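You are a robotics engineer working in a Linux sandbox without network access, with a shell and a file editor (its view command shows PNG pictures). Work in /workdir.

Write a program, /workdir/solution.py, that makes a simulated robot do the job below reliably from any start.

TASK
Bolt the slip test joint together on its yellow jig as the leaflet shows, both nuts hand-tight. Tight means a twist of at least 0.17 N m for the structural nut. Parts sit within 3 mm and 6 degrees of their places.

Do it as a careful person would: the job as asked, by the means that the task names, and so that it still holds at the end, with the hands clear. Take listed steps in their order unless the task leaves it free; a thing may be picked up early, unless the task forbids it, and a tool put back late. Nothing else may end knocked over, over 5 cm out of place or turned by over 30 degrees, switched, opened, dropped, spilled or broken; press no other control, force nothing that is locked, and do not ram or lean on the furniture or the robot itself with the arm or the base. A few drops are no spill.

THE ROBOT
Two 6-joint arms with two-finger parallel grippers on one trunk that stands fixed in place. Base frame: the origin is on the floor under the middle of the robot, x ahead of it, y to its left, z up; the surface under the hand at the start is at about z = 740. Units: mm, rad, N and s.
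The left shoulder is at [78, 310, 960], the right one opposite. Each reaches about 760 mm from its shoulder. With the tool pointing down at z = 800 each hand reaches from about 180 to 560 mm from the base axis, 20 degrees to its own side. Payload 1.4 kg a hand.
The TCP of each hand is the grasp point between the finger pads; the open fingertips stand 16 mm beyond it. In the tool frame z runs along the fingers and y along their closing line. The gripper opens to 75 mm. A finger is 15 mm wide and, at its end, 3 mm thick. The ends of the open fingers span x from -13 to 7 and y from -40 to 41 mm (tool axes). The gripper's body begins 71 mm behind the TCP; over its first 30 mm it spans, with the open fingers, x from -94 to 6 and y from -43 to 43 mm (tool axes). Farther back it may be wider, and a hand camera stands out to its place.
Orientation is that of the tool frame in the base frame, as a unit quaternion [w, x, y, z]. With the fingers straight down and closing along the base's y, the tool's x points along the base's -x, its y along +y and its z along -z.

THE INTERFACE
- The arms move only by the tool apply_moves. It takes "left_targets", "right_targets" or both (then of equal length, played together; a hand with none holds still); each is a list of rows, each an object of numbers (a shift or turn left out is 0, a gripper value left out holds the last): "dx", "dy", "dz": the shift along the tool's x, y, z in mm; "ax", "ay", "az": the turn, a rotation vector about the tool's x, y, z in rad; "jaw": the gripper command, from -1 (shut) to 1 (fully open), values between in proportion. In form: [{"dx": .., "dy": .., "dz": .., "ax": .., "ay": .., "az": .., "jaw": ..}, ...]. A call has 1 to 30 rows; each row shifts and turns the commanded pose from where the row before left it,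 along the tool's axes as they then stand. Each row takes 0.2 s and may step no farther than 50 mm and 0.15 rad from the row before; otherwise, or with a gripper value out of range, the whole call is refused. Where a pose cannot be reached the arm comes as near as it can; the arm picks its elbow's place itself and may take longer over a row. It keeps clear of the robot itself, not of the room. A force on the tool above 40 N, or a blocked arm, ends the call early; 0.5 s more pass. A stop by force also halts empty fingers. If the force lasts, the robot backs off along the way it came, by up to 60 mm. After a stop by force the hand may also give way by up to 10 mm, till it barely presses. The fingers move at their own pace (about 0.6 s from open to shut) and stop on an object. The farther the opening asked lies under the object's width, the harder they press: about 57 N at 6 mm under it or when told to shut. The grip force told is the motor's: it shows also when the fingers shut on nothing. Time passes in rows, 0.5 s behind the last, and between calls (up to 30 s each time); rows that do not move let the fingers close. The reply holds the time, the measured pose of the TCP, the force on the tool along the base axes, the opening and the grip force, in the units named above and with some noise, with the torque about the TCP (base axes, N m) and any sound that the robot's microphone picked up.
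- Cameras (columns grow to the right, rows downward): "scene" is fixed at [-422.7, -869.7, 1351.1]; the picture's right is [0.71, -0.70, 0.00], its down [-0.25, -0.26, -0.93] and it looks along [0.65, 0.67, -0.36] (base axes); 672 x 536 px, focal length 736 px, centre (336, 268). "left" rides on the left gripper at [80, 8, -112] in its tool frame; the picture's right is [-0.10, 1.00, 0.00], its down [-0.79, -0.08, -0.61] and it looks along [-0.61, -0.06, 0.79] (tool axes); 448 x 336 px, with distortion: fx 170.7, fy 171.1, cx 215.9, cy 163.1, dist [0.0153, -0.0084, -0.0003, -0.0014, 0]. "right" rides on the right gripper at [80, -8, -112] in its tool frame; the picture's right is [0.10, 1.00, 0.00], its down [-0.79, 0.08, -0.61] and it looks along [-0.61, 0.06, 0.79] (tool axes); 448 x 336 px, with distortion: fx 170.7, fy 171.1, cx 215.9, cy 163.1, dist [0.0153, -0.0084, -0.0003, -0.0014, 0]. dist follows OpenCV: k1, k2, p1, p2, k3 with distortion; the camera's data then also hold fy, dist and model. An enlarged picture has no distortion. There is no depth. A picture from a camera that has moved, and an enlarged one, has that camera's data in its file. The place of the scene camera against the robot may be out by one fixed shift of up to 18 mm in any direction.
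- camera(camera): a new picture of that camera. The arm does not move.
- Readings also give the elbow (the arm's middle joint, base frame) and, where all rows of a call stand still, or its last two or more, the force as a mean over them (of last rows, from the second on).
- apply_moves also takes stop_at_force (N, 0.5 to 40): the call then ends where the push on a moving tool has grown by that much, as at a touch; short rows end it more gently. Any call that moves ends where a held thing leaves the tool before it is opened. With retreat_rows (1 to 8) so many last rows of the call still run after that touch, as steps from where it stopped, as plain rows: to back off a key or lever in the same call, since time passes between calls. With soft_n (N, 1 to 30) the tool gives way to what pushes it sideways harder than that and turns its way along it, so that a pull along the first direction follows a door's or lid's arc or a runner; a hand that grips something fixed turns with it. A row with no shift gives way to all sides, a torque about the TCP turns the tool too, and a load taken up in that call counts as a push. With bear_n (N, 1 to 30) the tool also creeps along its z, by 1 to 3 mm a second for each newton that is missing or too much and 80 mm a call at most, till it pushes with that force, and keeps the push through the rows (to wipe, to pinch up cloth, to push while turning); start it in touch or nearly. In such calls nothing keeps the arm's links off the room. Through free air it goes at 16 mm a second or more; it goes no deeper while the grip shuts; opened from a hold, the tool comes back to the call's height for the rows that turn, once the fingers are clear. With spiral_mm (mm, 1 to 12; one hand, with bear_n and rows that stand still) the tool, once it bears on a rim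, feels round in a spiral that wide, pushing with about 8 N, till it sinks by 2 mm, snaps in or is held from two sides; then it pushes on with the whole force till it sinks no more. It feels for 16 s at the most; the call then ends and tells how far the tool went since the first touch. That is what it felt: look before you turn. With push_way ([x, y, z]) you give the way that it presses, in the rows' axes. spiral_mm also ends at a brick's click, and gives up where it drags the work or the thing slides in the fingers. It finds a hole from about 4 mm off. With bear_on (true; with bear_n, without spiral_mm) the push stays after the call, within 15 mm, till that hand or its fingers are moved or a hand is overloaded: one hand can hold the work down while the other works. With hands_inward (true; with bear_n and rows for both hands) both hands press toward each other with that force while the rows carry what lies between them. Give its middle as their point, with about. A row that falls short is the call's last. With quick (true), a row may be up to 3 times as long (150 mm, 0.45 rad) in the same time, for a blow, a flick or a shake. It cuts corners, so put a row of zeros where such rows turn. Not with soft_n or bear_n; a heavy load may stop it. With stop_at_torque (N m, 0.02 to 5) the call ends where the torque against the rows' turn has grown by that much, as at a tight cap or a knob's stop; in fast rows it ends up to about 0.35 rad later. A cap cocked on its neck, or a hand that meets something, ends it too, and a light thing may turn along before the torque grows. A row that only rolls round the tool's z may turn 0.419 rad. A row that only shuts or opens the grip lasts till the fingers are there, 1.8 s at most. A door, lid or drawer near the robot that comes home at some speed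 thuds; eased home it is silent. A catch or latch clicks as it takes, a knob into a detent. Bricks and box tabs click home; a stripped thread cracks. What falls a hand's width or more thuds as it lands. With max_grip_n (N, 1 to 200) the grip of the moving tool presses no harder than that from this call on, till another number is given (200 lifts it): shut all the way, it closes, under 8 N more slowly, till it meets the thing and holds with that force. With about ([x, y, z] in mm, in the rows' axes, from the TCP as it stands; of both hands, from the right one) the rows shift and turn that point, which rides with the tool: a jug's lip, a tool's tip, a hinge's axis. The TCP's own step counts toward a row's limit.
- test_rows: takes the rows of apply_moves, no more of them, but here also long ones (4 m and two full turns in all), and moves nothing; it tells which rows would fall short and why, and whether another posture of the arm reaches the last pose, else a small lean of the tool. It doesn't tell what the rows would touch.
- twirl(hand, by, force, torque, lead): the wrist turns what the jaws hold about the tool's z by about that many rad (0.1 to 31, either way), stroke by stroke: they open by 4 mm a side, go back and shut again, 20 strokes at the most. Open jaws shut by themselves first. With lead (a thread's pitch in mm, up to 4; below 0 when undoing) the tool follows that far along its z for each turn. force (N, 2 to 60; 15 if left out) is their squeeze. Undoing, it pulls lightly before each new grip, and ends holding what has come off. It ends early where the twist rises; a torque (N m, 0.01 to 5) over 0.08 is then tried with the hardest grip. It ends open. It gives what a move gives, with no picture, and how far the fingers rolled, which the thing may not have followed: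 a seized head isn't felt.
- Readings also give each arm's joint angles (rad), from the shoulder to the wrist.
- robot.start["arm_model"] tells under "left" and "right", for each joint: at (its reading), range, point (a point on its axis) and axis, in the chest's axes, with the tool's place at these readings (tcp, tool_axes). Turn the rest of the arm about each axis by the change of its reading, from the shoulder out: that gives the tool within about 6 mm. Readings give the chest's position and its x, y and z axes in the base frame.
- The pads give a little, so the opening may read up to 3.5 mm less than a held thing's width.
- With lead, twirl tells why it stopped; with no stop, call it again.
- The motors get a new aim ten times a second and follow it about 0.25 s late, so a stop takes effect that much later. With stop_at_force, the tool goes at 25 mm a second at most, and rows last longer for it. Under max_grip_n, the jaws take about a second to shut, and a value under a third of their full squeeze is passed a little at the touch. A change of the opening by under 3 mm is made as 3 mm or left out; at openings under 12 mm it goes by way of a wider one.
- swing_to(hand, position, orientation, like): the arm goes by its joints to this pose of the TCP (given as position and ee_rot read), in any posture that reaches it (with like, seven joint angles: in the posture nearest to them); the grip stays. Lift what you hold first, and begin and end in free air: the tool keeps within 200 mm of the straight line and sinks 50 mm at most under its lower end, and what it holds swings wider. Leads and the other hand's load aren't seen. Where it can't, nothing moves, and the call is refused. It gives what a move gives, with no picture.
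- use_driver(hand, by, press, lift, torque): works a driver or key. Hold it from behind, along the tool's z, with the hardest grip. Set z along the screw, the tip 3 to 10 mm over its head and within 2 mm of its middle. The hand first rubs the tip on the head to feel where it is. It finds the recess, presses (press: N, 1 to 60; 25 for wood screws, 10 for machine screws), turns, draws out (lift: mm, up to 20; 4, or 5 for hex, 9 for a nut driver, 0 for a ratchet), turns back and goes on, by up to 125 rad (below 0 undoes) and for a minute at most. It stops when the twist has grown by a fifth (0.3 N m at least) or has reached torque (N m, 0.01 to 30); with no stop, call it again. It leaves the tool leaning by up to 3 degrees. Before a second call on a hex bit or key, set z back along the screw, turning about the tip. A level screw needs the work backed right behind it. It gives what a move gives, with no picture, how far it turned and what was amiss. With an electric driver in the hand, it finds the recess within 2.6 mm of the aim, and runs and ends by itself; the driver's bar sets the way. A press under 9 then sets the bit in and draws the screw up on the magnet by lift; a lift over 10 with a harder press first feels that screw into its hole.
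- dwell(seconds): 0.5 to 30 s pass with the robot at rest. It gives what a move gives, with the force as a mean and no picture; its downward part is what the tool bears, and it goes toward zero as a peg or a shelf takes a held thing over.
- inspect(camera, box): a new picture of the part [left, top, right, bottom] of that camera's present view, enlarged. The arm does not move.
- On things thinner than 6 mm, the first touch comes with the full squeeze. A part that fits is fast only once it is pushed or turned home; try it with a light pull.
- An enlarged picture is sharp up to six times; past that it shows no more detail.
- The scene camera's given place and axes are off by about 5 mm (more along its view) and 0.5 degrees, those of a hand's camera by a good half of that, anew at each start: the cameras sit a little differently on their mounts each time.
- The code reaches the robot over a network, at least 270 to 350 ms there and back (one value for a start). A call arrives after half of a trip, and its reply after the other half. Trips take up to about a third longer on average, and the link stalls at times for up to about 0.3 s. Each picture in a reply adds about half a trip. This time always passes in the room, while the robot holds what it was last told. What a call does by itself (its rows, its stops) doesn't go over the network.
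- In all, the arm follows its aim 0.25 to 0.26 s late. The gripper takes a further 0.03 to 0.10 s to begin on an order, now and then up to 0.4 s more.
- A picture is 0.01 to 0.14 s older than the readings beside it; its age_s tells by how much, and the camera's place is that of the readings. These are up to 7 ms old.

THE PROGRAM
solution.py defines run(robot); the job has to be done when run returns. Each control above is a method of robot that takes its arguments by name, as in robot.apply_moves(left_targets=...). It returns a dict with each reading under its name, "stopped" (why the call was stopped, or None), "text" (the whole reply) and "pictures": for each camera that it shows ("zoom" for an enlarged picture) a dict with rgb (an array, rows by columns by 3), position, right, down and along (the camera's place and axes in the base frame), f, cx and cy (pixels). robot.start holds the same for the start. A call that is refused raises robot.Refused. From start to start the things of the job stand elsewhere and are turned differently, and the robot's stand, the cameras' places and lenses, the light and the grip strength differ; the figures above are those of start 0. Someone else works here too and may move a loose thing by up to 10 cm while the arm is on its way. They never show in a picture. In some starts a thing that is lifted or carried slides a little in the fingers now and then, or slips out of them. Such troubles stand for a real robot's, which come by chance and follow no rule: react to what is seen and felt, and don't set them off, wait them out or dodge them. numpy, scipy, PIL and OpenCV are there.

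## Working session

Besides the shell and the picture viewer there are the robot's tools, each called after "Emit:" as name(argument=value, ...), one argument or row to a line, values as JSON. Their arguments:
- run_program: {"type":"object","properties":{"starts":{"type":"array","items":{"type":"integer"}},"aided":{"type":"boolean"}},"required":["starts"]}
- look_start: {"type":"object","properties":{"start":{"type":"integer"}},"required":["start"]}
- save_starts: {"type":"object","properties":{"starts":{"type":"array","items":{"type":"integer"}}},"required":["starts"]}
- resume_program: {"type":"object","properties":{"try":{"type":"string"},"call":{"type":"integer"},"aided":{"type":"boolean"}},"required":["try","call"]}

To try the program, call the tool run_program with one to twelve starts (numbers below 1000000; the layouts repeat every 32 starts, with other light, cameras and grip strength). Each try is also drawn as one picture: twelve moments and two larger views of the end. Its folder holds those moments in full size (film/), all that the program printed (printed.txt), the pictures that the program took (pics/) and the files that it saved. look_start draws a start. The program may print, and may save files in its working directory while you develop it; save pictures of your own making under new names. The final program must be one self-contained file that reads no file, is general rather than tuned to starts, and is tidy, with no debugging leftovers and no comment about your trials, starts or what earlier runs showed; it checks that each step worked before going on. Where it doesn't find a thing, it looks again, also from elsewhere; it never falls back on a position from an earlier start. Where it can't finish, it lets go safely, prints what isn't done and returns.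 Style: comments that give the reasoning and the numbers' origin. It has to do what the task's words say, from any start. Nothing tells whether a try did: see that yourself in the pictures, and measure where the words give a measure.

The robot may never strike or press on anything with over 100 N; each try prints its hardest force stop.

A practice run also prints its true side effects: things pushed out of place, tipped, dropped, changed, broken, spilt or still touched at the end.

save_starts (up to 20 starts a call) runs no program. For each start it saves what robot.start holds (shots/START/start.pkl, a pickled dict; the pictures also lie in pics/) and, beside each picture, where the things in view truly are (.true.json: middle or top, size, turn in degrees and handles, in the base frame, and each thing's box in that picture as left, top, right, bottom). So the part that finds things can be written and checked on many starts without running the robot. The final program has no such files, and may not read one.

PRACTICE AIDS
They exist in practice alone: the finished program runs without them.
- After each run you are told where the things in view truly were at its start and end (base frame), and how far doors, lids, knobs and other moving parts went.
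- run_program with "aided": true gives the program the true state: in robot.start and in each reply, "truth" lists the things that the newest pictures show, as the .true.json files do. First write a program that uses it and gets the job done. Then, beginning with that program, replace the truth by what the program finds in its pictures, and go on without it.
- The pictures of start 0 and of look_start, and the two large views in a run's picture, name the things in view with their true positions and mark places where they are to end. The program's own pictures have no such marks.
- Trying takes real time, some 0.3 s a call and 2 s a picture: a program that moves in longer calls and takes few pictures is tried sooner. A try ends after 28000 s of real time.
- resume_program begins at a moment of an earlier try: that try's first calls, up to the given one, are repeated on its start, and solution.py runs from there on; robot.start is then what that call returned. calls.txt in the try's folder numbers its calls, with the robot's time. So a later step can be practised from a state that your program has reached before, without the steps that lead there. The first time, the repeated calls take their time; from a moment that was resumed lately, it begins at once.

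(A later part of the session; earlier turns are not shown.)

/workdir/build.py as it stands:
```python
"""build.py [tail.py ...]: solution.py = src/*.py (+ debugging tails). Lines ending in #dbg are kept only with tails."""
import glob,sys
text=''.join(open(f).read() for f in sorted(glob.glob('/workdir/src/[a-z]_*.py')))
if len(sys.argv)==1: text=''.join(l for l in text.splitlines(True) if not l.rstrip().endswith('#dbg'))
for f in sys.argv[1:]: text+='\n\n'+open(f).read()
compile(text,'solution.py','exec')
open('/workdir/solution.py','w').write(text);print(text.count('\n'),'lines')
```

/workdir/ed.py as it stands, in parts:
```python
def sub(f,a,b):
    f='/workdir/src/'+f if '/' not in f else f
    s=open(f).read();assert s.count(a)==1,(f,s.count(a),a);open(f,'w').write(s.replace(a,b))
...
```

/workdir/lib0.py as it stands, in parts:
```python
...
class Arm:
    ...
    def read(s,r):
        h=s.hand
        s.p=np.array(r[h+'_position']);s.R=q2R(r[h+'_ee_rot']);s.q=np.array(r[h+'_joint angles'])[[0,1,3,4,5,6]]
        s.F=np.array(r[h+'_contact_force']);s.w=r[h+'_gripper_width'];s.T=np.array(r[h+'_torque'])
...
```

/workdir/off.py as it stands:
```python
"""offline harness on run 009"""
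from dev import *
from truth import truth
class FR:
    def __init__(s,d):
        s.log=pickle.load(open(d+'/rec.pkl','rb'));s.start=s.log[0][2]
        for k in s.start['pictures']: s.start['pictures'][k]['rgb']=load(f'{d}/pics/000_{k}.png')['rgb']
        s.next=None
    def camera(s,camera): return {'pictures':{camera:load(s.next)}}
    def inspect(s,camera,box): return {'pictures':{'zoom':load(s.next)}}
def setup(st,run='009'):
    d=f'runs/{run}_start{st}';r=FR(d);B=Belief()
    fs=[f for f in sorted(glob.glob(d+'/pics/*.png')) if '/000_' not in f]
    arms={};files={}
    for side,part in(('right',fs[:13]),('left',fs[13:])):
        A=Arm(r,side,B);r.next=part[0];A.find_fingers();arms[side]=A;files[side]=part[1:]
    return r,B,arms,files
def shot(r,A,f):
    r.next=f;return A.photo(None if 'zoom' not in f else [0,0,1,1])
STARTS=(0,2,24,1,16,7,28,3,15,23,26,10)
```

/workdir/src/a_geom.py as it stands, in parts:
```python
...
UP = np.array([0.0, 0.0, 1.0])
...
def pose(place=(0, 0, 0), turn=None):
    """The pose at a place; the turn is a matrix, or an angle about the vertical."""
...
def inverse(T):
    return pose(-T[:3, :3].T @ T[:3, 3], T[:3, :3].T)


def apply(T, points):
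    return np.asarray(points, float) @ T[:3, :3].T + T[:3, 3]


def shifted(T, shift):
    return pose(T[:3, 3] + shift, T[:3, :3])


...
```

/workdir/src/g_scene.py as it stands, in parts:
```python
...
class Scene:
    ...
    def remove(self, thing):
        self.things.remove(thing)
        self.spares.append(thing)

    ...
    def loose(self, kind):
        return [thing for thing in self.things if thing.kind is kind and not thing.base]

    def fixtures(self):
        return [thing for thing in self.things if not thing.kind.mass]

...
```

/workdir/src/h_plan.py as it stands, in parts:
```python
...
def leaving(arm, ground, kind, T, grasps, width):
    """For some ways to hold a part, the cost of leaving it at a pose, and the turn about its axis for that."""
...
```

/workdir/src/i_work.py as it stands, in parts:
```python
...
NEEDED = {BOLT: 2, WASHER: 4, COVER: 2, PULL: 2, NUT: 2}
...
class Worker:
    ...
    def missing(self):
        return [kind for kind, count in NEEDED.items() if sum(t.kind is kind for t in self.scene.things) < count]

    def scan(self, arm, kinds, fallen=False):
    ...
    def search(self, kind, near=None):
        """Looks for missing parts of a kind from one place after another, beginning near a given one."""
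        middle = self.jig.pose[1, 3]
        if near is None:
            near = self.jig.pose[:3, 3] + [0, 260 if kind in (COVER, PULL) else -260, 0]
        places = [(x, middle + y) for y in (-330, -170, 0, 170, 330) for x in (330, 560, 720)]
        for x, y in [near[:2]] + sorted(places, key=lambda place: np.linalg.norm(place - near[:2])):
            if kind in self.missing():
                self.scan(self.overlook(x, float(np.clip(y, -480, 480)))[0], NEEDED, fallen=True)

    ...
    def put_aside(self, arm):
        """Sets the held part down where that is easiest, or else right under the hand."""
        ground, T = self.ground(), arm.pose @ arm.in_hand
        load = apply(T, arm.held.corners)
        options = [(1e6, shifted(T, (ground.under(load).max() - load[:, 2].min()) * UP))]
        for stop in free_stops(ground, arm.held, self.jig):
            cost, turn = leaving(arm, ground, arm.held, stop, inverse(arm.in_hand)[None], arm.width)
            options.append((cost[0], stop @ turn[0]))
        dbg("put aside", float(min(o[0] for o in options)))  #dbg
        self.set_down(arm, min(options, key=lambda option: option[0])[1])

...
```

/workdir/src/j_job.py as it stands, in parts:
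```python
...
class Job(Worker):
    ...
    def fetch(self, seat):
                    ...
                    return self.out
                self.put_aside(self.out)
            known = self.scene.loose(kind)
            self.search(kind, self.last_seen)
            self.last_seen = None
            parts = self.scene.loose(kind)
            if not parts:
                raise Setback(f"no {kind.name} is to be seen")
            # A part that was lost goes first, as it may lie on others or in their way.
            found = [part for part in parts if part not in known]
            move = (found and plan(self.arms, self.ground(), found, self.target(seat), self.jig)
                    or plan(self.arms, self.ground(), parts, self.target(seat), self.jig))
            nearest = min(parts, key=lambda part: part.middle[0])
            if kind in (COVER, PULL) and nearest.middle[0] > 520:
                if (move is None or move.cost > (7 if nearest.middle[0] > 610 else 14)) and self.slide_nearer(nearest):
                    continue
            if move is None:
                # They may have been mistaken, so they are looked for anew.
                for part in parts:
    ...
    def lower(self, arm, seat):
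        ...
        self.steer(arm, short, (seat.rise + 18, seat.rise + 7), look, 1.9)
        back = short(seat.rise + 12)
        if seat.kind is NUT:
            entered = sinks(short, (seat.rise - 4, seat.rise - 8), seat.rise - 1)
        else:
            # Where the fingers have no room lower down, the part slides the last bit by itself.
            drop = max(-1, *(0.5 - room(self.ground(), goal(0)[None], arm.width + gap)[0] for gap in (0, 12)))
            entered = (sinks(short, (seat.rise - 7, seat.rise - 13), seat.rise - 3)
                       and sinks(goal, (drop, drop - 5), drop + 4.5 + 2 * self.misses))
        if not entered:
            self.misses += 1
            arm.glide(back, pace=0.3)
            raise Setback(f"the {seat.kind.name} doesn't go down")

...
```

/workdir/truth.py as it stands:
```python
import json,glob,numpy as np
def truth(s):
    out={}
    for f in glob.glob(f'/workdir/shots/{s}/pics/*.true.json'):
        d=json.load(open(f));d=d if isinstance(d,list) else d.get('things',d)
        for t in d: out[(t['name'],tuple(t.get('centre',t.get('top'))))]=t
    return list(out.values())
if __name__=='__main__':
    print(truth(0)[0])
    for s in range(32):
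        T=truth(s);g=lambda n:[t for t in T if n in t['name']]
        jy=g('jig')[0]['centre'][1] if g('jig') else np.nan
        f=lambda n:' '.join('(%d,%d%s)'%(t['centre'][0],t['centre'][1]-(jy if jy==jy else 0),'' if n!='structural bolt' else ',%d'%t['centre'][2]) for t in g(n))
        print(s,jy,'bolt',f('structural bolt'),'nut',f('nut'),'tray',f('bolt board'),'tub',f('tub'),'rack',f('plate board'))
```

```bash
cd /workdir; python - <<'E'
from ed import *
sub('j_job.py','drop + 4.5 + 2 * self.misses))','drop + 4.5 + 2 * min(self.misses, 3)))')
sub('i_work.py','''        return [kind for kind, count in NEEDED.items() if sum(t.kind is kind for t in self.scene.things) < count]
''','''        return [kind for kind, count in NEEDED.items() if self.scene.count(kind) < count]
''')
sub('g_scene.py','''    def fixtures(self):''','''    def count(self, kind):
        return sum(thing.kind is kind for thing in self.things)

    def fixtures(self):''')
sub('i_work.py','''        middle = self.jig.pose[1, 3]
        if near is None:
''','''        for other, count in NEEDED.items():
            # Where there are too many of a sort, one of them was mistaken.
            for part in self.scene.loose(other) if self.scene.count(other) > count else ():
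                self.scene.remove(part)
        middle = self.jig.pose[1, 3]
        if near is None:
''')
sub('j_job.py','''            # A part that was lost goes first, as it may lie on others or in their way.
            found = [part for part in parts if part not in known]
''','''            # A part that was lost or has missed its seat goes first, as it may lie on others or in their way.
            found = [part for part in parts
                     if part not in known or (np.abs(apply(inverse(self.jig.pose), part.middle)[:2]) < (60, 140)).all()]
''')
sub('i_work.py','''            cost, turn = leaving(arm, ground, arm.held, stop, inverse(arm.in_hand)[None], arm.width)
''','''            # On the mat it may be let go from a little higher than on the jig.
            cost, turn = leaving(arm, ground, arm.held, shifted(stop, 6 * UP), inverse(arm.in_hand)[None], arm.width)
''')
E
grep -h "HALTED\|  turned .* True" runs/012_start{0,7,23}/dbg.txt | cut -c1-200; grep -h "  stroke" runs/012_start7/dbg.txt | cut -c1-150 | head -24; tail -5 runs/012_start7/calls.txt | cut -c1-300; ls runs/012_start7
```

```text
460  941.6   HALTED stopped in row 9 (right hand): the torque grew by the amount asked; the commanded pose is now the measured one [3.5, 3.2, 1.6] [0.13, 0.13, 0.06]
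461  942.8   turned -111.7 True
466  950.7   HALTED stopped in row 3 (right hand): the torque grew by the amount asked; the commanded pose is now the measured one [-0.1, -0.4, 0.7] [0.09, -0.03, 0.01]
467  951.9   turned -0.23 True
593 1272.9   HALTED stopped in row 5 (right hand): the torque grew by the amount asked; the commanded pose is now the measured one [4.2, 4.6, 2.1] [-0.01, 0.15, -0.12]
594 1274.2   turned -106.41 True
599 1282.3   HALTED stopped in row 4 (right hand): the torque grew by the amount asked; the commanded pose is now the measured one [-0.1, 0.3, 1.4] [-0.06, -0.06, -0.02]
600 1283.5   turned -0.88 True
137  290.3   HALTED stopped in row 8 (left hand): the held thing left the tool; the commanded pose is now the measured one [0.9, -0.4, -2.9] [-0.03, -0.09, 0.03]
477  997.8   HALTED stopped in row 30 (right hand): the torque grew by the amount asked; the commanded pose is now the measured one [2.4, 3.0, 1.0] [0.1, 0.15, -0.02]
478  999.0   turned -46.1 True
483 1007.4   HALTED stopped in row 3 (right hand): the torque grew by the amount asked; the commanded pose is now the measured one [-5.6, -3.1, -1.0] [0.26, -0.16, 0.02]
484 1008.7   turned -0.75 True
605 1322.8   HALTED stopped in row 7 (right hand): the torque grew by the amount asked; the commanded pose is now the measured one [5.7, 4.7, 2.5] [-0.12, 0.29, -0.07]
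606 1324.0   turned -110.52 True
610 1332.9   HALTED stopped in row 3 (right hand): the torque grew by the amount asked; the commanded pose is now the measured one [-9.4, -0.6, -0.6] [0.25, -0.02, 0.05]
611 1335.0   turned -0.5 True
437  896.9   HALTED stopped in row 24 (left hand): the torque grew by the amount asked; the commanded pose is now the measured one [-1.1, 0.5, 0.3] [0.09, -0.01, -0.03]
438  898.2   turned -35.74 True
443  907.0   HALTED stopped in row 4 (left hand): the torque grew by the amount asked; the commanded pose is now the measured one [-8.8, 5.0, -1.9] [-0.09, -0.18, -0.06]
444  908.3   turned -1.74 True
573 1251.3   HALTED stopped in row 8 (left hand): the torque grew by the amount asked; the commanded pose is now the measured one [6.8, -2.6, 1.9] [0.1, -0.1, 0.08]
574 1252.6   turned -110.02 True
579 1262.6   HALTED stopped in row 3 (left hand): the torque grew by the amount asked; the commanded pose is now the measured one [-6.0, 5.1, -1.3] [0.2, 0.02, 0.1]
580 1263.8   turned -0.12 True
343  675.5   stroke 75.0 miss [-0.6, 0.3, -2.1, 0.7, 0.6, -0.5] F [-9.3, -8.3, 2.7] M [-0.04, -0.02, 0.07]
349  689.3   stroke 75.0 miss [1.0, -0.5, -2.1, -0.0, 0.3, -0.8] F [-3.5, -5.7, 0.8] M [0.0, 0.07, 0.1]
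354  701.1   stroke 60.0 miss [0.8, -0.3, -1.7, -0.1, 0.2, -1.0] F [-5.4, -7.9, 0.3] M [0.02, 0.01, 0.08]
359  711.9   stroke 60.0 miss [0.1, -0.7, -0.5, 0.1, -0.0, -0.6] F [-7.9, -8.9, -0.2] M [-0.01, -0.05, 0.12]
364  722.4   stroke 60.0 miss [0.7, -0.8, 0.1, 0.1, -0.0, -0.6] F [-7.9, -9.5, -0.5] M [0.14, 0.01, 0.11]
369  732.1   stroke 60.0 miss [-0.7, -0.9, -0.3, -0.0, -0.2, -0.9] F [-7.5, -8.4, 0.8] M [0.01, -0.07, 0.09]
374  742.1   stroke 60.0 miss [0.2, -0.3, -0.5, -0.1, 0.3, -0.8] F [-6.4, -8.8, 0.9] M [0.04, -0.02, 0.15]
379  752.0   stroke 60.0 miss [0.2, -1.0, -0.1, 0.2, 0.2, -0.7] F [-5.5, -7.9, -0.1] M [0.05, -0.05, 0.11]
384  762.4   stroke 60.0 miss [-0.3, -1.2, -0.7, 0.2, 0.0, -0.7] F [-4.7, -8.2, -0.5] M [0.04, -0.12, 0.08]
389  772.6   stroke 60.0 miss [0.2, -1.1, -0.3, 0.3, 0.1, -0.8] F [-5.7, -7.9, -0.4] M [0.02, -0.06, 0.11]
394  782.4   stroke 60.0 miss [0.4, -1.3, 0.7, 0.1, -0.1, -0.7] F [-9.1, -9.6, -1.0] M [0.12, -0.05, 0.09]
399  792.6   stroke 75.0 miss [0.7, -0.9, -0.5, 0.1, -0.1, -0.7] F [0.8, 1.0, 0.8] M [0.11, -0.01, 0.08]
404  805.6   stroke 105.0 miss [0.7, -1.2, 2.4, -0.6, -0.2, -0.7] F [-2.3, -7.7, -0.3] M [0.15, -0.18, 0.1]
409  815.9   stroke 75.0 miss [0.9, -1.4, -0.3, -0.2, 0.2, -0.7] F [-6.5, -8.9, 1.4] M [0.03, 0.02, 0.06]
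414  830.1   stroke 120.0 miss [0.5, -0.6, -0.9, -0.5, 0.1, -0.7] F [-3.6, -8.3, 0.5] M [0.0, -0.04, 0.1]
419  843.3   stroke 120.0 miss [0.7, -0.8, -0.6, -0.6, 0.2, -0.6] F [-5.2, -10.7, -0.1] M [0.05, 0.06, 0.1]
424  856.5   stroke 120.0 miss [1.1, -0.9, -0.6, -0.6, 0.2, -0.7] F [-3.3, -7.7, 0.4] M [-0.02, 0.0, 0.07]
429  870.3   stroke 120.0 miss [1.1, -1.4, 0.8, -0.5, -0.0, -0.7] F [-5.4, -10.4, -0.5] M [0.08, 0.05, 0.03]
434  883.9   stroke 120.0 miss [0.4, -1.2, -0.4, -0.6, 0.2, -0.6] F [-3.3, -7.6, -0.2] M [0.08, -0.05, 0.14]
439  897.2   stroke 120.0 miss [0.9, -0.6, -0.1, -0.6, 0.2, -0.6] F [-2.9, -9.0, 0.1] M [0.04, -0.03, 0.09]
444  911.6   stroke 120.0 miss [0.3, -0.6, -0.2, -0.7, 0.1, -0.7] F [1.7, 0.1, 0.1] M [0.04, -0.07, 0.05]
449  925.7   stroke 120.0 miss [1.2, -1.2, 1.8, -1.0, -0.1, -0.7] F [-0.7, -5.8, -0.2] M [0.04, -0.1, 0.14]
455  937.0   stroke 60.0 miss [1.6, -0.7, -0.8, 0.0, -0.2, -0.6] F [-8.0, -9.7, 2.1] M [0.08, 0.0, 0.12]
460  947.0   stroke 60.0 miss [1.1, -1.0, 0.2, -0.1, -0.3, -0.8] F [-5.4, -8.7, 0.1] M [0.12, -0.04, 0.09]
610 1332.9 s apply_moves
611 1335.0 s apply_moves
612 1337.7 s apply_moves
613 1338.0 s inspect
614 1345.9 s apply_moves
calls.txt
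ck0.pkl
ck10.pkl
ck5.pkl
dbg.txt
film
film.png
pics
printed.txt
rec.pkl
solution.py
```

```bash
cd /workdir; cat m2.sh; (python mock.py 3 2>&1 | tail -3 | cut -c1-300) & (python mock.py 0 2>&1 | tail -3 | cut -c1-300); wait; cat t28.py | head -40
```

```text
for s in "$@"; do V=1 python mock.py $s 2>&1 | grep "SETBACK\|UNREACH\|Error\|File\|done\|gave up\|only\|stop$\|slide\|put aside" | cut -c1-150 | uniq | head -12; done
3 done 12 time 1023 calls 364 pics 209 min margin 0.083 real 67
0 done 12 time 1038 calls 364 pics 209 min margin 0.077 real 69
from off import *
NAME={BOLT:'structural bolt',NUT:'nut',WASHER:'washer',COVER:'cover',PULL:'pull',TUB:'tub'}
NEED={BOLT:2,NUT:2,WASHER:4,COVER:2,PULL:2}
JY={0:-50,2:-50,24:-100,1:50,16:0,7:0,28:50,3:-100,15:-50,23:100,26:0,10:0}
for st in map(int,sys.argv[1:]):
    r,B,arms,files=setup(st);S=Scene(B);TR=truth(st);t0=time.time();jy=JY[st];when={}
    FX={('right',0):[(JIG,(460,640,-180,180)),(TRAY,(470,650,jy-345,jy-165))],('right',1):[(TUB,(510,690,jy-580,jy-400))],('right',3):[(LEAFLET,(640,820,jy-70,jy+110))],('left',0):[(RACK,(460,640,jy+180,jy+360))]}
    for side in('right','left'):
        A=arms[side]
        for k in range(4):
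            v=shot(r,A,files[side][3*k])
            for th in S.fixtures(): S.measure(A,v,th,80)
            for kind,area in FX.get((side,k),[]): S.discover(A,v,[kind],area,np.arange(-20,21,5)*DEG)
            if (side,k)==('right',0): continue
            for tile in(1,2):
                v=shot(r,A,files[side][3*k+tile])
                for th in S.fixtures(): S.measure(A,v,th,120)
                kinds=[q for q in((BOLT,NUT,WASHER) if side=='right' else (BOLT,COVER,PULL)) if len(S.loose(q))<NEED[q]]
                for th in S.discover(A,v,kinds,(300,840,-540,270) if side=='right' else (300,750,0,540)): when[th]=f'{side[0]}{k}'
    to=pose([550,jy,740])@inverse(S.loose(JIG)[0].pose);line=f'{st} {time.time()-t0:.0f}s '+str(len(S.fixtures()))+str([apply(to,t.pose[:3,3])[:2].round()-[0,jy] for t in S.loose(LEAFLET)+S.loose(TUB)]).replace('array','')
    for kind in NEED:
        line+=f'\n    {kind.name} {len(S.loose(kind))}/{NEED[kind]}:'
        for th in S.loose(kind):
            p=apply(to,th.middle);d=min([np.linalg.norm(p[:2]-t_['centre'][:2]) for t_ in TR if NAME[kind] in t_['name']]+[99])
            line+=f' {when[th]}'+(f'({p[0]:.0f},{p[1]:.0f},{p[2]:.0f}) d{d:.0f}' if d>3 else '')+(' L' if lean_of(th.pose)>1 else '')+(f' yaw{yaw_of(th.pose)/DEG:.0f}' if kind is PULL else '')
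    print(line.replace('\n    ',' | '),flush=True)
```

```bash
cd /workdir; (timeout 560 python t28.py 0 2 24 1 16 7 2>&1 | sed 's/\[.*\] |/|/' | cut -c1-260 > /tmp/a.txt) & (timeout 560 python t28.py 28 3 15 23 26 10 2>&1 | sed 's/\[.*\] |/|/' | cut -c1-260 > /tmp/b.txt); wait; cat /tmp/a.txt /tmp/b.txt
```

```text
0 49s 5| bolt 2/2: r1 r2 L | nut 2/2: r1 r1 | washer 3/4: r1 r1 r3 | cover plate 2/2: l0 l0 | pull plate 2/2: l2 yaw180 l2 yaw-0
2 50s 5| bolt 2/2: r1 r2 L | nut 2/2: r1 r2 | washer 3/4: r1 r1 r2 | cover plate 2/2: l0 l0 | pull plate 2/2: l0 yaw-173 l2 yaw-173
24 57s 5| bolt 2/2: r1 r2 L | nut 2/2: r1 r2 | washer 4/4: r1 r1 r1 r2 | cover plate 2/2: l0 l0 | pull plate 2/2: l2 yaw-0 l3 yaw180
1 55s 5| bolt 2/2: r2 r2 | nut 2/2: r1 r1 | washer 4/4: r1 r1 r1 r2 | cover plate 2/2: l0 l0 | pull plate 2/2: l0 yaw178 l2 yaw-3
16 58s 5| bolt 2/2: r1 r2 | nut 2/2: r1 r1 | washer 3/4: r1 r1 r1 | cover plate 2/2: l0 l0 | pull plate 2/2: l2 yaw-1 l3 yaw179
7 79s 5| bolt 2/2: r1 l2 | nut 2/2: r1 r2 | washer 4/4: r1 r1 r1 r2 | cover plate 2/2: l0 l0 | pull plate 2/2: l0 yaw175 l2 yaw-5
28 58s 5| bolt 2/2: r2 r2 | nut 2/2: r1 r1 | washer 4/4: r1 r1 r1 r1 | cover plate 2/2: l0 l0 | pull plate 2/2: l0 yaw177 l3 yaw-3
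3 54s 5| bolt 2/2: r1 r2 | nut 2/2: r1 r1 | washer 4/4: r1 r1 r1 r2 | cover plate 2/2: l0 l0 | pull plate 2/2: l2 yaw-174 l2 yaw6
15 61s 5| bolt 2/2: r1 r2 | nut 2/2: r1 r1 | washer 4/4: r1 r1 r1 r2 | cover plate 2/2: l0 l0 | pull plate 2/2: l0 yaw179 l3 yaw-1
23 64s 5| bolt 2/2: r1 r2 | nut 2/2: r1 r1 | washer 3/4: r1 r1 r1 | cover plate 2/2: l0 l0 | pull plate 2/2: l3 yaw-4 l3 yaw176
26 56s 5| bolt 2/2: r2 r2 | nut 2/2: r1 r1 | washer 4/4: r1 r1 r1 r2 | cover plate 2/2: l0 l0 | pull plate 2/2: l0 yaw-177 l2 yaw3
10 56s 5| bolt 2/2: r2 r2 | nut 2/2: r1 r1 | washer 4/4: r1 r1 r1 r1 | cover plate 2/2: l0 l0 | pull plate 2/2: l0 yaw169 l2 yaw-11
```

```bash
cd /workdir; sed 's/^NAME=/_sb=Scene.shows_bores\ndef sb(s,a,v,k,T,m):\n    r=_sb(s,a,v,k,T,m)\n    if k is WASHER and m>.5: print("  cand",T[:3,3].round(),round(m,2),r)\n    return r\nScene.shows_bores=sb\nNAME=/' t28.py > t61.py; (python t61.py 16 2>&1 | cut -c1-200 > /tmp/a.txt) & (python t61.py 23 2>&1 | cut -c1-200 > /tmp/b.txt); wait; cat /tmp/a.txt /tmp/b.txt; python -c "
from truth import truth
for s in (16,23): print([t['centre'] for t in truth(s) if 'washer' in t['name']])"
```

```text
  cand [ 540. -259.  757.] 0.77 True
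  cand [ 542. -189.  757.] 0.83 True
  cand [ 472. -187.  757.] 0.78 True
16 53s 5[([728.,  21.]), ([ 601., -484.])] | bolt 2/2: r1 r2 | nut 2/2: r1 r1 | washer 3/4: r1 r1 r1 | cover plate 2/2: l0 l0 | pull plate 2/2: l2 yaw-1 l3 yaw179
  cand [ 540. -152.  757.] 0.77 True
  cand [539. -82. 756.] 0.84 True
  cand [469. -83. 756.] 0.79 True
23 57s 5[([733.,  -4.]), ([ 601., -484.])] | bolt 2/2: r1 r2 | nut 2/2: r1 r1 | washer 3/4: r1 r1 r1 | cover plate 2/2: l0 l0 | pull plate 2/2: l3 yaw-4 l3 yaw176
[[470.0, -185.0, 760.0], [540.0, -185.0, 760.0], [470.0, -255.0, 760.0], [540.0, -255.0, 760.0]]
[[470.0, -85.0, 760.0], [540.0, -85.0, 760.0], [470.0, -155.0, 760.0], [540.0, -155.0, 760.0]]
```

```bash
cd /workdir; python build.py rec.py && python -c "import ast;ast.parse(open('solution.py').read())"; rm -rf src_v4; cp -r src src_v4
```

```text
2281 lines
```

Emit:
run_program(
  starts=[193,194,195,207,208,219,221,223],
  aided=true,
)

```text
start 193: the program ran to its end; ended at 446 s after 213 calls; force stops 0; side effects: none; picture: runs/015_start193/film.png
truly, at the start (base frame, mm): cover plate middle [435.0, 296.0, 761.0], turned -92.0 degrees; cover plate middle [515.0, 294.0, 761.0], turned -92.0 degrees; pull plate middle [595.0, 291.0, 763.0], turned 88.0 degrees; pull plate middle [675.0, 289.0, 763.0], turned -92.0 degrees; structural bolt middle [759.0, -212.0, 768.0], turned -128.0 degrees; hardened washer middle [461.0, -137.0, 760.0], turned -87.0 degrees; hardened washer middle [531.0, -133.0, 760.0], turned -87.0 degrees; structural bolt middle [724.0, -293.0, 768.0], turned -174.0 degrees; hardened washer middle [464.0, -207.0, 760.0], turned -87.0 degrees; hardened washer middle [534.0, -203.0, 760.0], turned -87.0 degrees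; structural nut middle [497.0, -283.0, 754.0], turned 80.0 degrees; structural nut middle [581.0, -280.0, 754.0], turned -74.0 degrees; plate board middle [555.0, 293.0, 749.0], turned -92.0 degrees; slip joint jig middle [550.0, 50.0, 762.0], turned -90.0 degrees; blue t-shirt middle [611.0, -434.0, 790.0], its own corners (two of the hem, then the upper outer ends) [[653.0, -338.0, 746.0], [635.0, -368.0, 745.0], [571.0, -337.0, 774.0], [585.0, -339.0, 748.0]], the middle of its top edge [590.0, -490.0, 825.0], 12% lying open; laundry tub middle [605.0, -438.0, 780.0], turned -90.0 degrees
truly, at the end (base frame, mm): cover plate middle [435.0, 296.0, 761.0], turned -92.0 degrees; cover plate middle [515.0, 294.0, 761.0], turned -92.0 degrees; pull plate middle [595.0, 291.0, 763.0], turned 88.0 degrees; pull plate middle [675.0, 289.0, 763.0], turned -92.0 degrees; structural bolt middle [403.0, -36.0, 750.0], turned -146.0 degrees; hardened washer middle [463.0, -134.0, 760.0], turned -83.0 degrees; hardened washer middle [532.0, -133.0, 760.0], turned -88.0 degrees; structural bolt middle [550.0, 80.0, 784.0], turned -151.0 degrees; hardened washer middle [465.0, -206.0, 760.0], turned -88.0 degrees; hardened washer middle [535.0, -203.0, 760.0], turned -88.0 degrees; structural nut middle [497.0, -283.0, 754.0], turned 80.0 degrees; structural nut middle [581.0, -280.0, 754.0], turned -74.0 degrees; yellow duster middle [503.0, 585.0, 756.0], its own corners [[500.0, 558.0, 740.0], [565.0, 522.0, 757.0], [562.0, 646.0, 711.0], [425.0, 605.0, 741.0]], 24% lying open; blue t-shirt middle [611.0, -434.0, 790.0], its own corners (two of the hem, then the upper outer ends) [[653.0, -338.0, 746.0], [635.0, -368.0, 745.0], [571.0, -337.0, 774.0], [585.0, -339.0, 748.0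]], the middle of its top edge [590.0, -490.0, 825.0], 12% lying open; laundry tub middle [605.0, -438.0, 780.0], turned -90.0 degrees; plate board middle [555.0, 293.0, 749.0], turned -92.0 degrees
Stopped: the fingers didn't close on the bolt. Not done: bolt, washer, washer, cover plate, pull plate, pull plate, cover plate, washer, washer, nut, nut

start 194: the program ran to its end; ended at 1402 s after 634 calls; force stops 0; side effects: none; picture: runs/015_start194/film.png
truly, at the start (base frame, mm): cover plate middle [428.0, 188.0, 761.0], turned -83.0 degrees; cover plate middle [507.0, 197.0, 761.0], turned -83.0 degrees; pull plate middle [586.0, 207.0, 763.0], turned 97.0 degrees; pull plate middle [666.0, 216.0, 763.0], turned -83.0 degrees; structural bolt middle [716.0, -390.0, 750.0], turned 94.0 degrees; hardened washer middle [470.0, -235.0, 760.0], turned -90.0 degrees; hardened washer middle [540.0, -235.0, 760.0], turned -90.0 degrees; structural bolt middle [403.0, -299.0, 768.0], turned -65.0 degrees; hardened washer middle [470.0, -305.0, 760.0], turned -90.0 degrees; hardened washer middle [540.0, -305.0, 760.0], turned -90.0 degrees; structural nut middle [490.0, -375.0, 754.0], turned -90.0 degrees; structural nut middle [580.0, -375.0, 754.0], turned -90.0 degrees; yellow duster middle [503.0, 485.0, 756.0], its own corners [[500.0, 458.0, 740.0], [565.0, 422.0, 757.0], [562.0, 546.0, 711.0], [425.0, 505.0, 741.0]], 24% lying open; plate board middle [547.0, 202.0, 749.0], turned -83.0 degrees; blue t-shirt middle [611.0, -534.0, 790.0], its own corners (two of the hem, then the upper outer ends) [[653.0, -438.0, 746.0], [635.0, -468.0, 745.0], [571.0, -437.0, 774.0], [585.0, -439.0, 748.0]], the middle of its top edge [590.0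, -590.0, 825.0], 12% lying open; laundry tub middle [605.0, -538.0, 780.0], turned -90.0 degrees
truly, at the end (base frame, mm): cover plate middle [550.0, -51.0, 773.0], turned -91.0 degrees; cover plate middle [551.0, -50.0, 789.0], turned -90.0 degrees; pull plate middle [550.0, 13.0, 781.0], turned 90.0 degrees; pull plate middle [550.0, -113.0, 781.0], turned -90.0 degrees; structural bolt middle [550.0, -80.0, 784.0], turned 85.0 degrees; hardened washer middle [550.0, -80.0, 794.0], turned -86.0 degrees; hardened washer middle [550.0, -20.0, 794.0], turned -59.0 degrees; structural bolt middle [550.0, -20.0, 784.0], turned 26.0 degrees; structural nut middle [550.0, -80.0, 803.0], turned -57.0 degrees; structural nut middle [550.0, -20.0, 803.0], turned -53.0 degrees; yellow duster middle [503.0, 485.0, 756.0], its own corners [[500.0, 458.0, 740.0], [565.0, 422.0, 757.0], [562.0, 546.0, 711.0], [425.0, 505.0, 741.0]], 24% lying open; bolt board middle [560.0, -305.0, 750.0], turned -90.0 degrees; blue t-shirt middle [611.0, -534.0, 790.0], its own corners (two of the hem, then the upper outer ends) [[653.0, -438.0, 746.0], [635.0, -468.0, 745.0], [571.0, -437.0, 774.0], [585.0, -439.0, 748.0]], the middle of its top edge [590.0, -590.0, 825.0], 12% lying open; laundry tub middle [605.0, -538.0, 780.0], turned -90.0 degrees

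start 195: the program ran to its end; ended at 1336 s after 580 calls; force stops 0; side effects: none; picture: runs/015_start195/film.png
truly, at the start (base frame, mm): cover plate middle [429.0, 182.0, 761.0], turned -84.0 degrees; cover plate middle [509.0, 191.0, 761.0], turned -84.0 degrees; pull plate middle [588.0, 200.0, 763.0], turned 96.0 degrees; pull plate middle [668.0, 209.0, 763.0], turned -84.0 degrees; structural bolt middle [655.0, -309.0, 776.0], turned 149.0 degrees; hardened washer middle [461.0, -285.0, 760.0], turned -93.0 degrees; hardened washer middle [531.0, -288.0, 760.0], turned -93.0 degrees; structural bolt middle [383.0, -313.0, 768.0], turned 56.0 degrees; hardened washer middle [458.0, -354.0, 760.0], turned -93.0 degrees; hardened washer middle [528.0, -358.0, 760.0], turned -93.0 degrees; structural nut middle [488.0, -404.0, 754.0], turned -6.0 degrees; structural nut middle [564.0, -429.0, 754.0], turned -93.0 degrees; plate board middle [548.0, 196.0, 749.0], turned -84.0 degrees; slip joint jig middle [550.0, -100.0, 762.0], turned -90.0 degrees; bolt board middle [548.0, -359.0, 750.0], turned -93.0 degrees
truly, at the end (base frame, mm): cover plate middle [550.0, -101.0, 773.0], turned -91.0 degrees; cover plate middle [550.0, -101.0, 789.0], turned 90.0 degrees; pull plate middle [550.0, -38.0, 781.0], turned 90.0 degrees; pull plate middle [550.0, -161.0, 781.0], turned -90.0 degrees; structural bolt middle [550.0, -130.0, 784.0], turned 146.0 degrees; hardened washer middle [550.0, -130.0, 794.0], turned -77.0 degrees; hardened washer middle [550.0, -70.0, 794.0], turned -74.0 degrees; structural bolt middle [550.0, -70.0, 784.0], turned 146.0 degrees; hardened washer middle [550.0, -129.0, 768.0], turned -66.0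 degrees; hardened washer middle [551.0, -70.0, 768.0], turned -59.0 degrees; structural nut middle [550.0, -70.0, 803.0], turned 60.0 degrees; structural nut middle [550.0, -130.0, 803.0], turned -58.0 degrees; yellow duster middle [503.0, 435.0, 756.0], its own corners [[500.0, 408.0, 740.0], [565.0, 372.0, 757.0], [562.0, 496.0, 711.0], [425.0, 455.0, 741.0]], 24% lying open; bolt board middle [548.0, -359.0, 750.0], turned -93.0 degrees; blue t-shirt middle [611.0, -584.0, 790.0], its own corners (two of the hem, then the upper outer ends) [[653.0, -488.0, 746.0], [635.0, -518.0, 745.0], [571.0, -487.0, 774.0], [585.0, -489.0, 748.0]], the middle of its top edge [590.0, -640.0, 825.0], 12% lying open; laundry tub middle [605.0, -588.0, 780.0], turned -90.0 degrees

start 207: the program ran to its end; ended at 1288 s after 575 calls; force stops 0; side effects: none; picture: runs/015_start207/film.png
truly, at the start (base frame, mm): cover plate middle [425.0, 197.0, 761.0], turned -91.0 degrees; cover plate middle [505.0, 196.0, 761.0], turned -91.0 degrees; pull plate middle [585.0, 194.0, 763.0], turned 89.0 degrees; pull plate middle [665.0, 192.0, 763.0], turned -91.0 degrees; structural bolt middle [403.0, -443.0, 768.0], turned -81.0 degrees; hardened washer middle [462.0, -230.0, 760.0], turned -89.0 degrees; hardened washer middle [532.0, -229.0, 760.0], turned -89.0 degrees; structural bolt middle [657.0, -117.0, 768.0], turned 171.0 degrees; hardened washer middle [463.0, -300.0, 760.0], turned -89.0 degrees; hardened washer middle [533.0, -299.0, 760.0], turned -89.0 degrees; structural nut middle [527.0, -376.0, 754.0], turned -91.0 degrees; structural nut middle [574.0, -369.0, 754.0], turned -89.0 degrees; yellow duster middle [503.0, 485.0, 756.0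], its own corners [[500.0, 458.0, 740.0], [565.0, 422.0, 757.0], [562.0, 546.0, 711.0], [425.0, 505.0, 741.0]], 24% lying open; bolt board middle [553.0, -299.0, 750.0], turned -89.0 degrees; blue t-shirt middle [611.0, -534.0, 790.0], its own corners (two of the hem, then the upper outer ends) [[653.0, -438.0, 746.0], [635.0, -468.0, 745.0], [571.0, -437.0, 774.0], [585.0, -439.0, 748.0]], the middle of its top edge [590.0, -590.0, 825.0], 12% lying open; laundry tub middle [605.0, -538.0, 780.0], turned -90.0 degrees
truly, at the end (base frame, mm): cover plate middle [550.0, -51.0, 773.0], turned -91.0 degrees; cover plate middle [550.0, -51.0, 789.0], turned -90.0 degrees; pull plate middle [551.0, 11.0, 781.0], turned 90.0 degrees; pull plate middle [550.0, -112.0, 781.0], turned -90.0 degrees; structural bolt middle [550.0, -20.0, 784.0], turned 26.0 degrees; structural bolt middle [550.0, -80.0, 784.0], turned 146.0 degrees; hardened washer middle [550.0, -80.0, 794.0], turned -95.0 degrees; hardened washer middle [550.0, -20.0, 794.0], turned -84.0 degrees; structural nut middle [550.0, -80.0, 803.0], turned -50.0 degrees; structural nut middle [550.0, -20.0, 803.0], turned -52.0 degrees; yellow duster middle [503.0, 485.0, 756.0], its own corners [[500.0, 458.0, 740.0], [565.0, 422.0, 757.0], [562.0, 546.0, 711.0], [425.0, 505.0, 741.0]], 24% lying open; bolt board middle [553.0, -299.0, 750.0], turned -89.0 degrees; blue t-shirt middle [611.0, -534.0, 790.0], its own corners (two of the hem, then the upper outer ends) [[653.0, -438.0, 746.0], [635.0, -468.0, 745.0], [571.0, -437.0, 774.0], [585.0, -439.0, 748.0]], the middle of its top edge [590.0, -590.0, 825.0], 12% lying open; laundry tub middle [605.0, -538.0, 780.0], turned -90.0 degrees
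truly, parts that move: brown mailer front wall turns from 90 (shut) to 0 (open) degrees: 0 at the start, 0 to 0 on the way, 0 at the end; brown mailer right front ear turns from 90 (shut) to 0 (open) degrees: -0 at the start, -0 to -0 on the way, -0 at the end

start 208: the program ran to its end; ended at 467 s after 230 calls; force stops 0; side effects: none; picture: runs/015_start208/film.png
truly, at the start (base frame, mm): cover plate middle [431.0, 276.0, 761.0], turned -90.0 degrees; cover plate middle [511.0, 276.0, 761.0], turned -90.0 degrees; pull plate middle [591.0, 275.0, 763.0], turned 90.0 degrees; pull plate middle [671.0, 275.0, 763.0], turned -90.0 degrees; structural bolt middle [793.0, -226.0, 768.0], turned 104.0 degrees; hardened washer middle [470.0, -185.0, 760.0], turned -90.0 degrees; hardened washer middle [540.0, -185.0, 760.0], turned -90.0 degrees; structural bolt middle [410.0, -283.0, 768.0], turned -23.0 degrees; hardened washer middle [470.0, -255.0, 760.0], turned -90.0 degrees; hardened washer middle [540.0, -255.0, 760.0], turned -90.0 degrees; structural nut middle [490.0, -325.0, 754.0], turned -90.0 degrees; structural nut middle [580.0, -325.0, 754.0], turned -90.0 degrees; slip joint jig middle [550.0, 0.0, 762.0], turned -90.0 degrees; plate board middle [551.0, 276.0, 749.0], turned -90.0 degrees; blue t-shirt middle [611.0, -484.0, 790.0], its own corners (two of the hem, then the upper outer ends) [[653.0, -388.0, 746.0], [635.0, -418.0, 745.0], [571.0, -387.0, 774.0], [585.0, -389.0, 748.0]], the middle of its top edge [590.0, -540.0, 825.0], 12% lying open; laundry tub middle [605.0, -488.0, 780.0], turned -90.0 degrees
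truly, at the end (base frame, mm): cover plate middle [431.0, 276.0, 761.0], turned -90.0 degrees; cover plate middle [511.0, 276.0, 761.0], turned -90.0 degrees; pull plate middle [591.0, 275.0, 763.0], turned 90.0 degrees; pull plate middle [671.0, 275.0, 763.0], turned -90.0 degrees; structural bolt middle [402.0, -85.0, 750.0], turned 28.0 degrees; hardened washer middle [464.0, -190.0, 760.0], turned -81.0 degrees; hardened washer middle [536.0, -187.0, 760.0], turned -88.0 degrees; structural bolt middle [550.0, 30.0, 784.0], turned -30.0 degrees; hardened washer middle [468.0, -258.0, 760.0], turned -89.0 degrees; hardened washer middle [538.0, -257.0, 760.0], turned -89.0 degrees; structural nut middle [489.0, -328.0, 754.0], turned -89.0 degrees; structural nut middle [579.0, -326.0, 754.0], turned -89.0 degrees; yellow duster middle [503.0, 535.0, 756.0], its own corners [[500.0, 508.0, 740.0], [565.0, 472.0, 757.0], [562.0, 596.0, 711.0], [425.0, 555.0, 741.0]], 24% lying open; blue t-shirt middle [611.0, -484.0, 790.0], its own corners (two of the hem, then the upper outer ends) [[653.0, -388.0, 746.0], [635.0, -418.0, 745.0], [571.0, -387.0, 774.0], [585.0, -389.0, 748.0]], the middle of its top edge [590.0, -540.0, 825.0], 12% lying open; laundry tub middle [605.0, -488.0, 780.0], turned -90.0 degrees; plate board middle [551.0, 276.0, 749.0], turned -90.0 degrees
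Stopped: the fingers didn't close on the bolt. Not done: bolt, washer, washer, cover plate, pull plate, pull plate, cover plate, washer, washer, nut, nut

start 219: the program ran to its end; ended at 1323 s after 572 calls; force stops 0; side effects: none; picture: runs/015_start219/film.png
truly, at the start (base frame, mm): cover plate middle [435.0, 318.0, 761.0], turned -92.0 degrees; cover plate middle [515.0, 316.0, 761.0], turned -92.0 degrees; pull plate middle [595.0, 314.0, 763.0], turned 88.0 degrees; pull plate middle [675.0, 312.0, 763.0], turned -92.0 degrees; structural bolt middle [647.0, -55.0, 768.0], turned -74.0 degrees; hardened washer middle [464.0, -141.0, 760.0], turned -88.0 degrees; hardened washer middle [534.0, -139.0, 760.0], turned -88.0 degrees; structural bolt middle [772.0, -189.0, 768.0], turned 0.0 degrees; hardened washer middle [466.0, -211.0, 760.0], turned -88.0 degrees; hardened washer middle [536.0, -209.0, 760.0], turned -88.0 degrees; structural nut middle [489.0, -280.0, 754.0], turned -88.0 degrees; structural nut middle [579.0, -277.0, 754.0], turned -88.0 degrees; yellow duster middle [503.0, 585.0, 756.0], its own corners [[500.0, 558.0, 740.0], [565.0, 522.0, 757.0], [562.0, 646.0, 711.0], [425.0, 605.0, 741.0]], 24% lying open; blue t-shirt middle [611.0, -434.0, 790.0], its own corners (two of the hem, then the upper outer ends) [[653.0, -338.0, 746.0], [635.0, -368.0, 745.0], [571.0, -337.0, 774.0], [585.0, -339.0, 748.0]], the middle of its top edge [590.0, -490.0, 825.0], 12% lying open; laundry tub middle [605.0, -438.0, 780.0], turned -90.0 degrees; plate board middle [555.0, 315.0, 749.0], turned -92.0 degrees
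truly, at the end (base frame, mm): cover plate middle [551.0, 51.0, 789.0], turned 90.0 degrees; cover plate middle [549.0, 50.0, 773.0], turned 90.0 degrees; pull plate middle [550.0, 113.0, 781.0], turned 90.0 degrees; pull plate middle [550.0, -11.0, 781.0], turned -90.0 degrees; structural bolt middle [550.0, 80.0, 784.0], turned -34.0 degrees; structural bolt middle [550.0, 20.0, 784.0], turned 26.0 degrees; hardened washer middle [550.0, 20.0, 794.0], turned -28.0 degrees; hardened washer middle [549.0, 80.0, 794.0], turned -45.0 degrees; structural nut middle [550.0, 80.0, 803.0], turned 9.0 degrees; structural nut middle [550.0, 20.0, 803.0], turned 6.0 degrees; blue t-shirt middle [611.0, -434.0, 790.0], its own corners (two of the hem, then the upper outer ends) [[653.0, -338.0, 746.0], [635.0, -368.0, 745.0], [571.0, -337.0, 774.0], [585.0, -339.0, 748.0]], the middle of its top edge [590.0, -490.0, 825.0], 12% lying open; plate board middle [555.0, 315.0, 749.0], turned -92.0 degrees; laundry tub middle [605.0, -438.0, 780.0], turned -90.0 degrees

start 221: the program ran to its end; ended at 1279 s after 566 calls; force stops 0; side effects: none; picture: runs/015_start221/film.png
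truly, at the start (base frame, mm): cover plate middle [428.0, 280.0, 761.0], turned -86.0 degrees; cover plate middle [508.0, 285.0, 761.0], turned -86.0 degrees; pull plate middle [588.0, 289.0, 763.0], turned 94.0 degrees; pull plate middle [668.0, 294.0, 763.0], turned -86.0 degrees; structural bolt middle [657.0, 121.0, 768.0], turned 81.0 degrees; hardened washer middle [482.0, -173.0, 760.0], turned -93.0 degrees; hardened washer middle [552.0, -176.0, 760.0], turned -93.0 degrees; structural bolt middle [649.0, -332.0, 776.0], turned 19.0 degrees; hardened washer middle [479.0, -243.0, 760.0], turned -93.0 degrees; hardened washer middle [549.0, -246.0, 760.0], turned -93.0 degrees; structural nut middle [496.0, -314.0, 754.0], turned -93.0 degrees; structural nut middle [539.0, -323.0, 754.0], turned 24.0 degrees; slip joint jig middle [550.0, 0.0, 762.0], turned -90.0 degrees; plate board middle [548.0, 287.0, 749.0], turned -86.0 degrees; blue t-shirt middle [611.0, -484.0, 790.0], its own corners (two of the hem, then the upper outer ends) [[653.0, -388.0, 746.0], [635.0, -418.0, 745.0], [571.0, -387.0, 774.0], [585.0, -389.0, 748.0]], the middle of its top edge [590.0, -540.0, 825.0], 12% lying open; laundry tub middle [605.0, -488.0, 780.0], turned -90.0 degrees
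truly, at the end (base frame, mm): cover plate middle [550.0, 0.0, 789.0], turned -90.0 degrees; cover plate middle [550.0, 1.0, 773.0], turned -91.0 degrees; pull plate middle [550.0, 63.0, 781.0], turned 89.0 degrees; pull plate middle [550.0, -61.0, 781.0], turned -90.0 degrees; structural bolt middle [550.0, -30.0, 784.0], turned 85.0 degrees; hardened washer middle [550.0, 31.0, 794.0], turned -131.0 degrees; structural bolt middle [550.0, 30.0, 784.0], turned 86.0 degrees; hardened washer middle [550.0, -30.0, 794.0], turned -130.0 degrees; structural nut middle [550.0, -30.0, 803.0], turned -55.0 degrees; structural nut middle [550.0, 30.0, 803.0], turned 86.0 degrees; blue t-shirt middle [611.0, -484.0, 790.0], its own corners (two of the hem, then the upper outer ends) [[653.0, -388.0, 746.0], [635.0, -418.0, 745.0], [571.0, -387.0, 774.0], [585.0, -389.0, 748.0]], the middle of its top edge [590.0, -540.0, 825.0], 12% lying open; laundry tub middle [605.0, -488.0, 780.0], turned -90.0 degrees; plate board middle [548.0, 287.0, 749.0], turned -86.0 degrees; bolt board middle [569.0, -247.0, 750.0], turned -93.0 degrees

start 223: the program ran to its end; ended at 1333 s after 578 calls; force stops 0; side effects: none; picture: runs/015_start223/film.png
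truly, at the start (base frame, mm): cover plate middle [425.0, 214.0, 761.0], turned -93.0 degrees; cover plate middle [505.0, 211.0, 761.0], turned -93.0 degrees; pull plate middle [585.0, 207.0, 763.0], turned 87.0 degrees; pull plate middle [665.0, 203.0, 763.0], turned -93.0 degrees; structural bolt middle [659.0, -128.0, 768.0], turned 32.0 degrees; hardened washer middle [470.0, -235.0, 760.0], turned -90.0 degrees; hardened washer middle [540.0, -235.0, 760.0], turned -90.0 degrees; structural bolt middle [458.0, -391.0, 776.0], turned 174.0 degrees; hardened washer middle [470.0, -305.0, 760.0], turned -90.0 degrees; hardened washer middle [540.0, -305.0, 760.0], turned -90.0 degrees; structural nut middle [534.0, -380.0, 754.0], turned 150.0 degrees; structural nut middle [580.0, -375.0, 754.0], turned -90.0 degrees; yellow duster middle [503.0, 485.0, 756.0], its own corners [[500.0, 458.0, 740.0], [565.0, 422.0, 757.0], [562.0, 546.0, 711.0], [425.0, 505.0, 741.0]], 24% lying open; blue t-shirt middle [611.0, -534.0, 790.0], its own corners (two of the hem, then the upper outer ends) [[653.0, -438.0, 746.0], [635.0, -468.0, 745.0], [571.0, -437.0, 774.0], [585.0, -439.0, 748.0]], the middle of its top edge [590.0, -590.0, 825.0], 12% lying open; laundry tub middle [605.0, -538.0, 780.0], turned -90.0 degrees; bolt board middle [560.0, -305.0, 750.0], turned -90.0 degrees
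truly, at the end (base frame, mm): cover plate middle [550.0, -51.0, 773.0], turned -90.0 degrees; cover plate middle [550.0, -51.0, 789.0], turned -90.0 degrees; pull plate middle [550.0, 12.0, 781.0], turned 90.0 degrees; pull plate middle [550.0, -112.0, 781.0], turned -90.0 degrees; structural bolt middle [550.0, -80.0, 784.0], turned 25.0 degrees; hardened washer middle [551.0, -80.0, 794.0], turned -125.0 degrees; hardened washer middle [550.0, -20.0, 794.0], turned -69.0 degrees; structural bolt middle [550.0, -20.0, 784.0], turned -94.0 degrees; structural nut middle [550.0, -80.0, 803.0], turned -123.0 degrees; structural nut middle [550.0, -20.0, 803.0], turned -56.0 degrees; yellow duster middle [503.0, 485.0, 756.0], its own corners [[500.0, 458.0, 740.0], [565.0, 422.0, 757.0], [562.0, 546.0, 711.0], [425.0, 505.0, 741.0]], 24% lying open; blue t-shirt middle [611.0, -534.0, 790.0], its own corners (two of the hem, then the upper outer ends) [[653.0, -438.0, 746.0], [635.0, -468.0, 745.0], [571.0, -437.0, 774.0], [585.0, -439.0, 748.0]], the middle of its top edge [590.0, -590.0, 825.0], 12% lying open; bolt board middle [560.0, -305.0, 750.0], turned -90.0 degrees; laundry tub middle [605.0, -538.0, 780.0], turned -90.0 degrees; plate board middle [545.0, 209.0, 749.0], turned -93.0 degrees
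```

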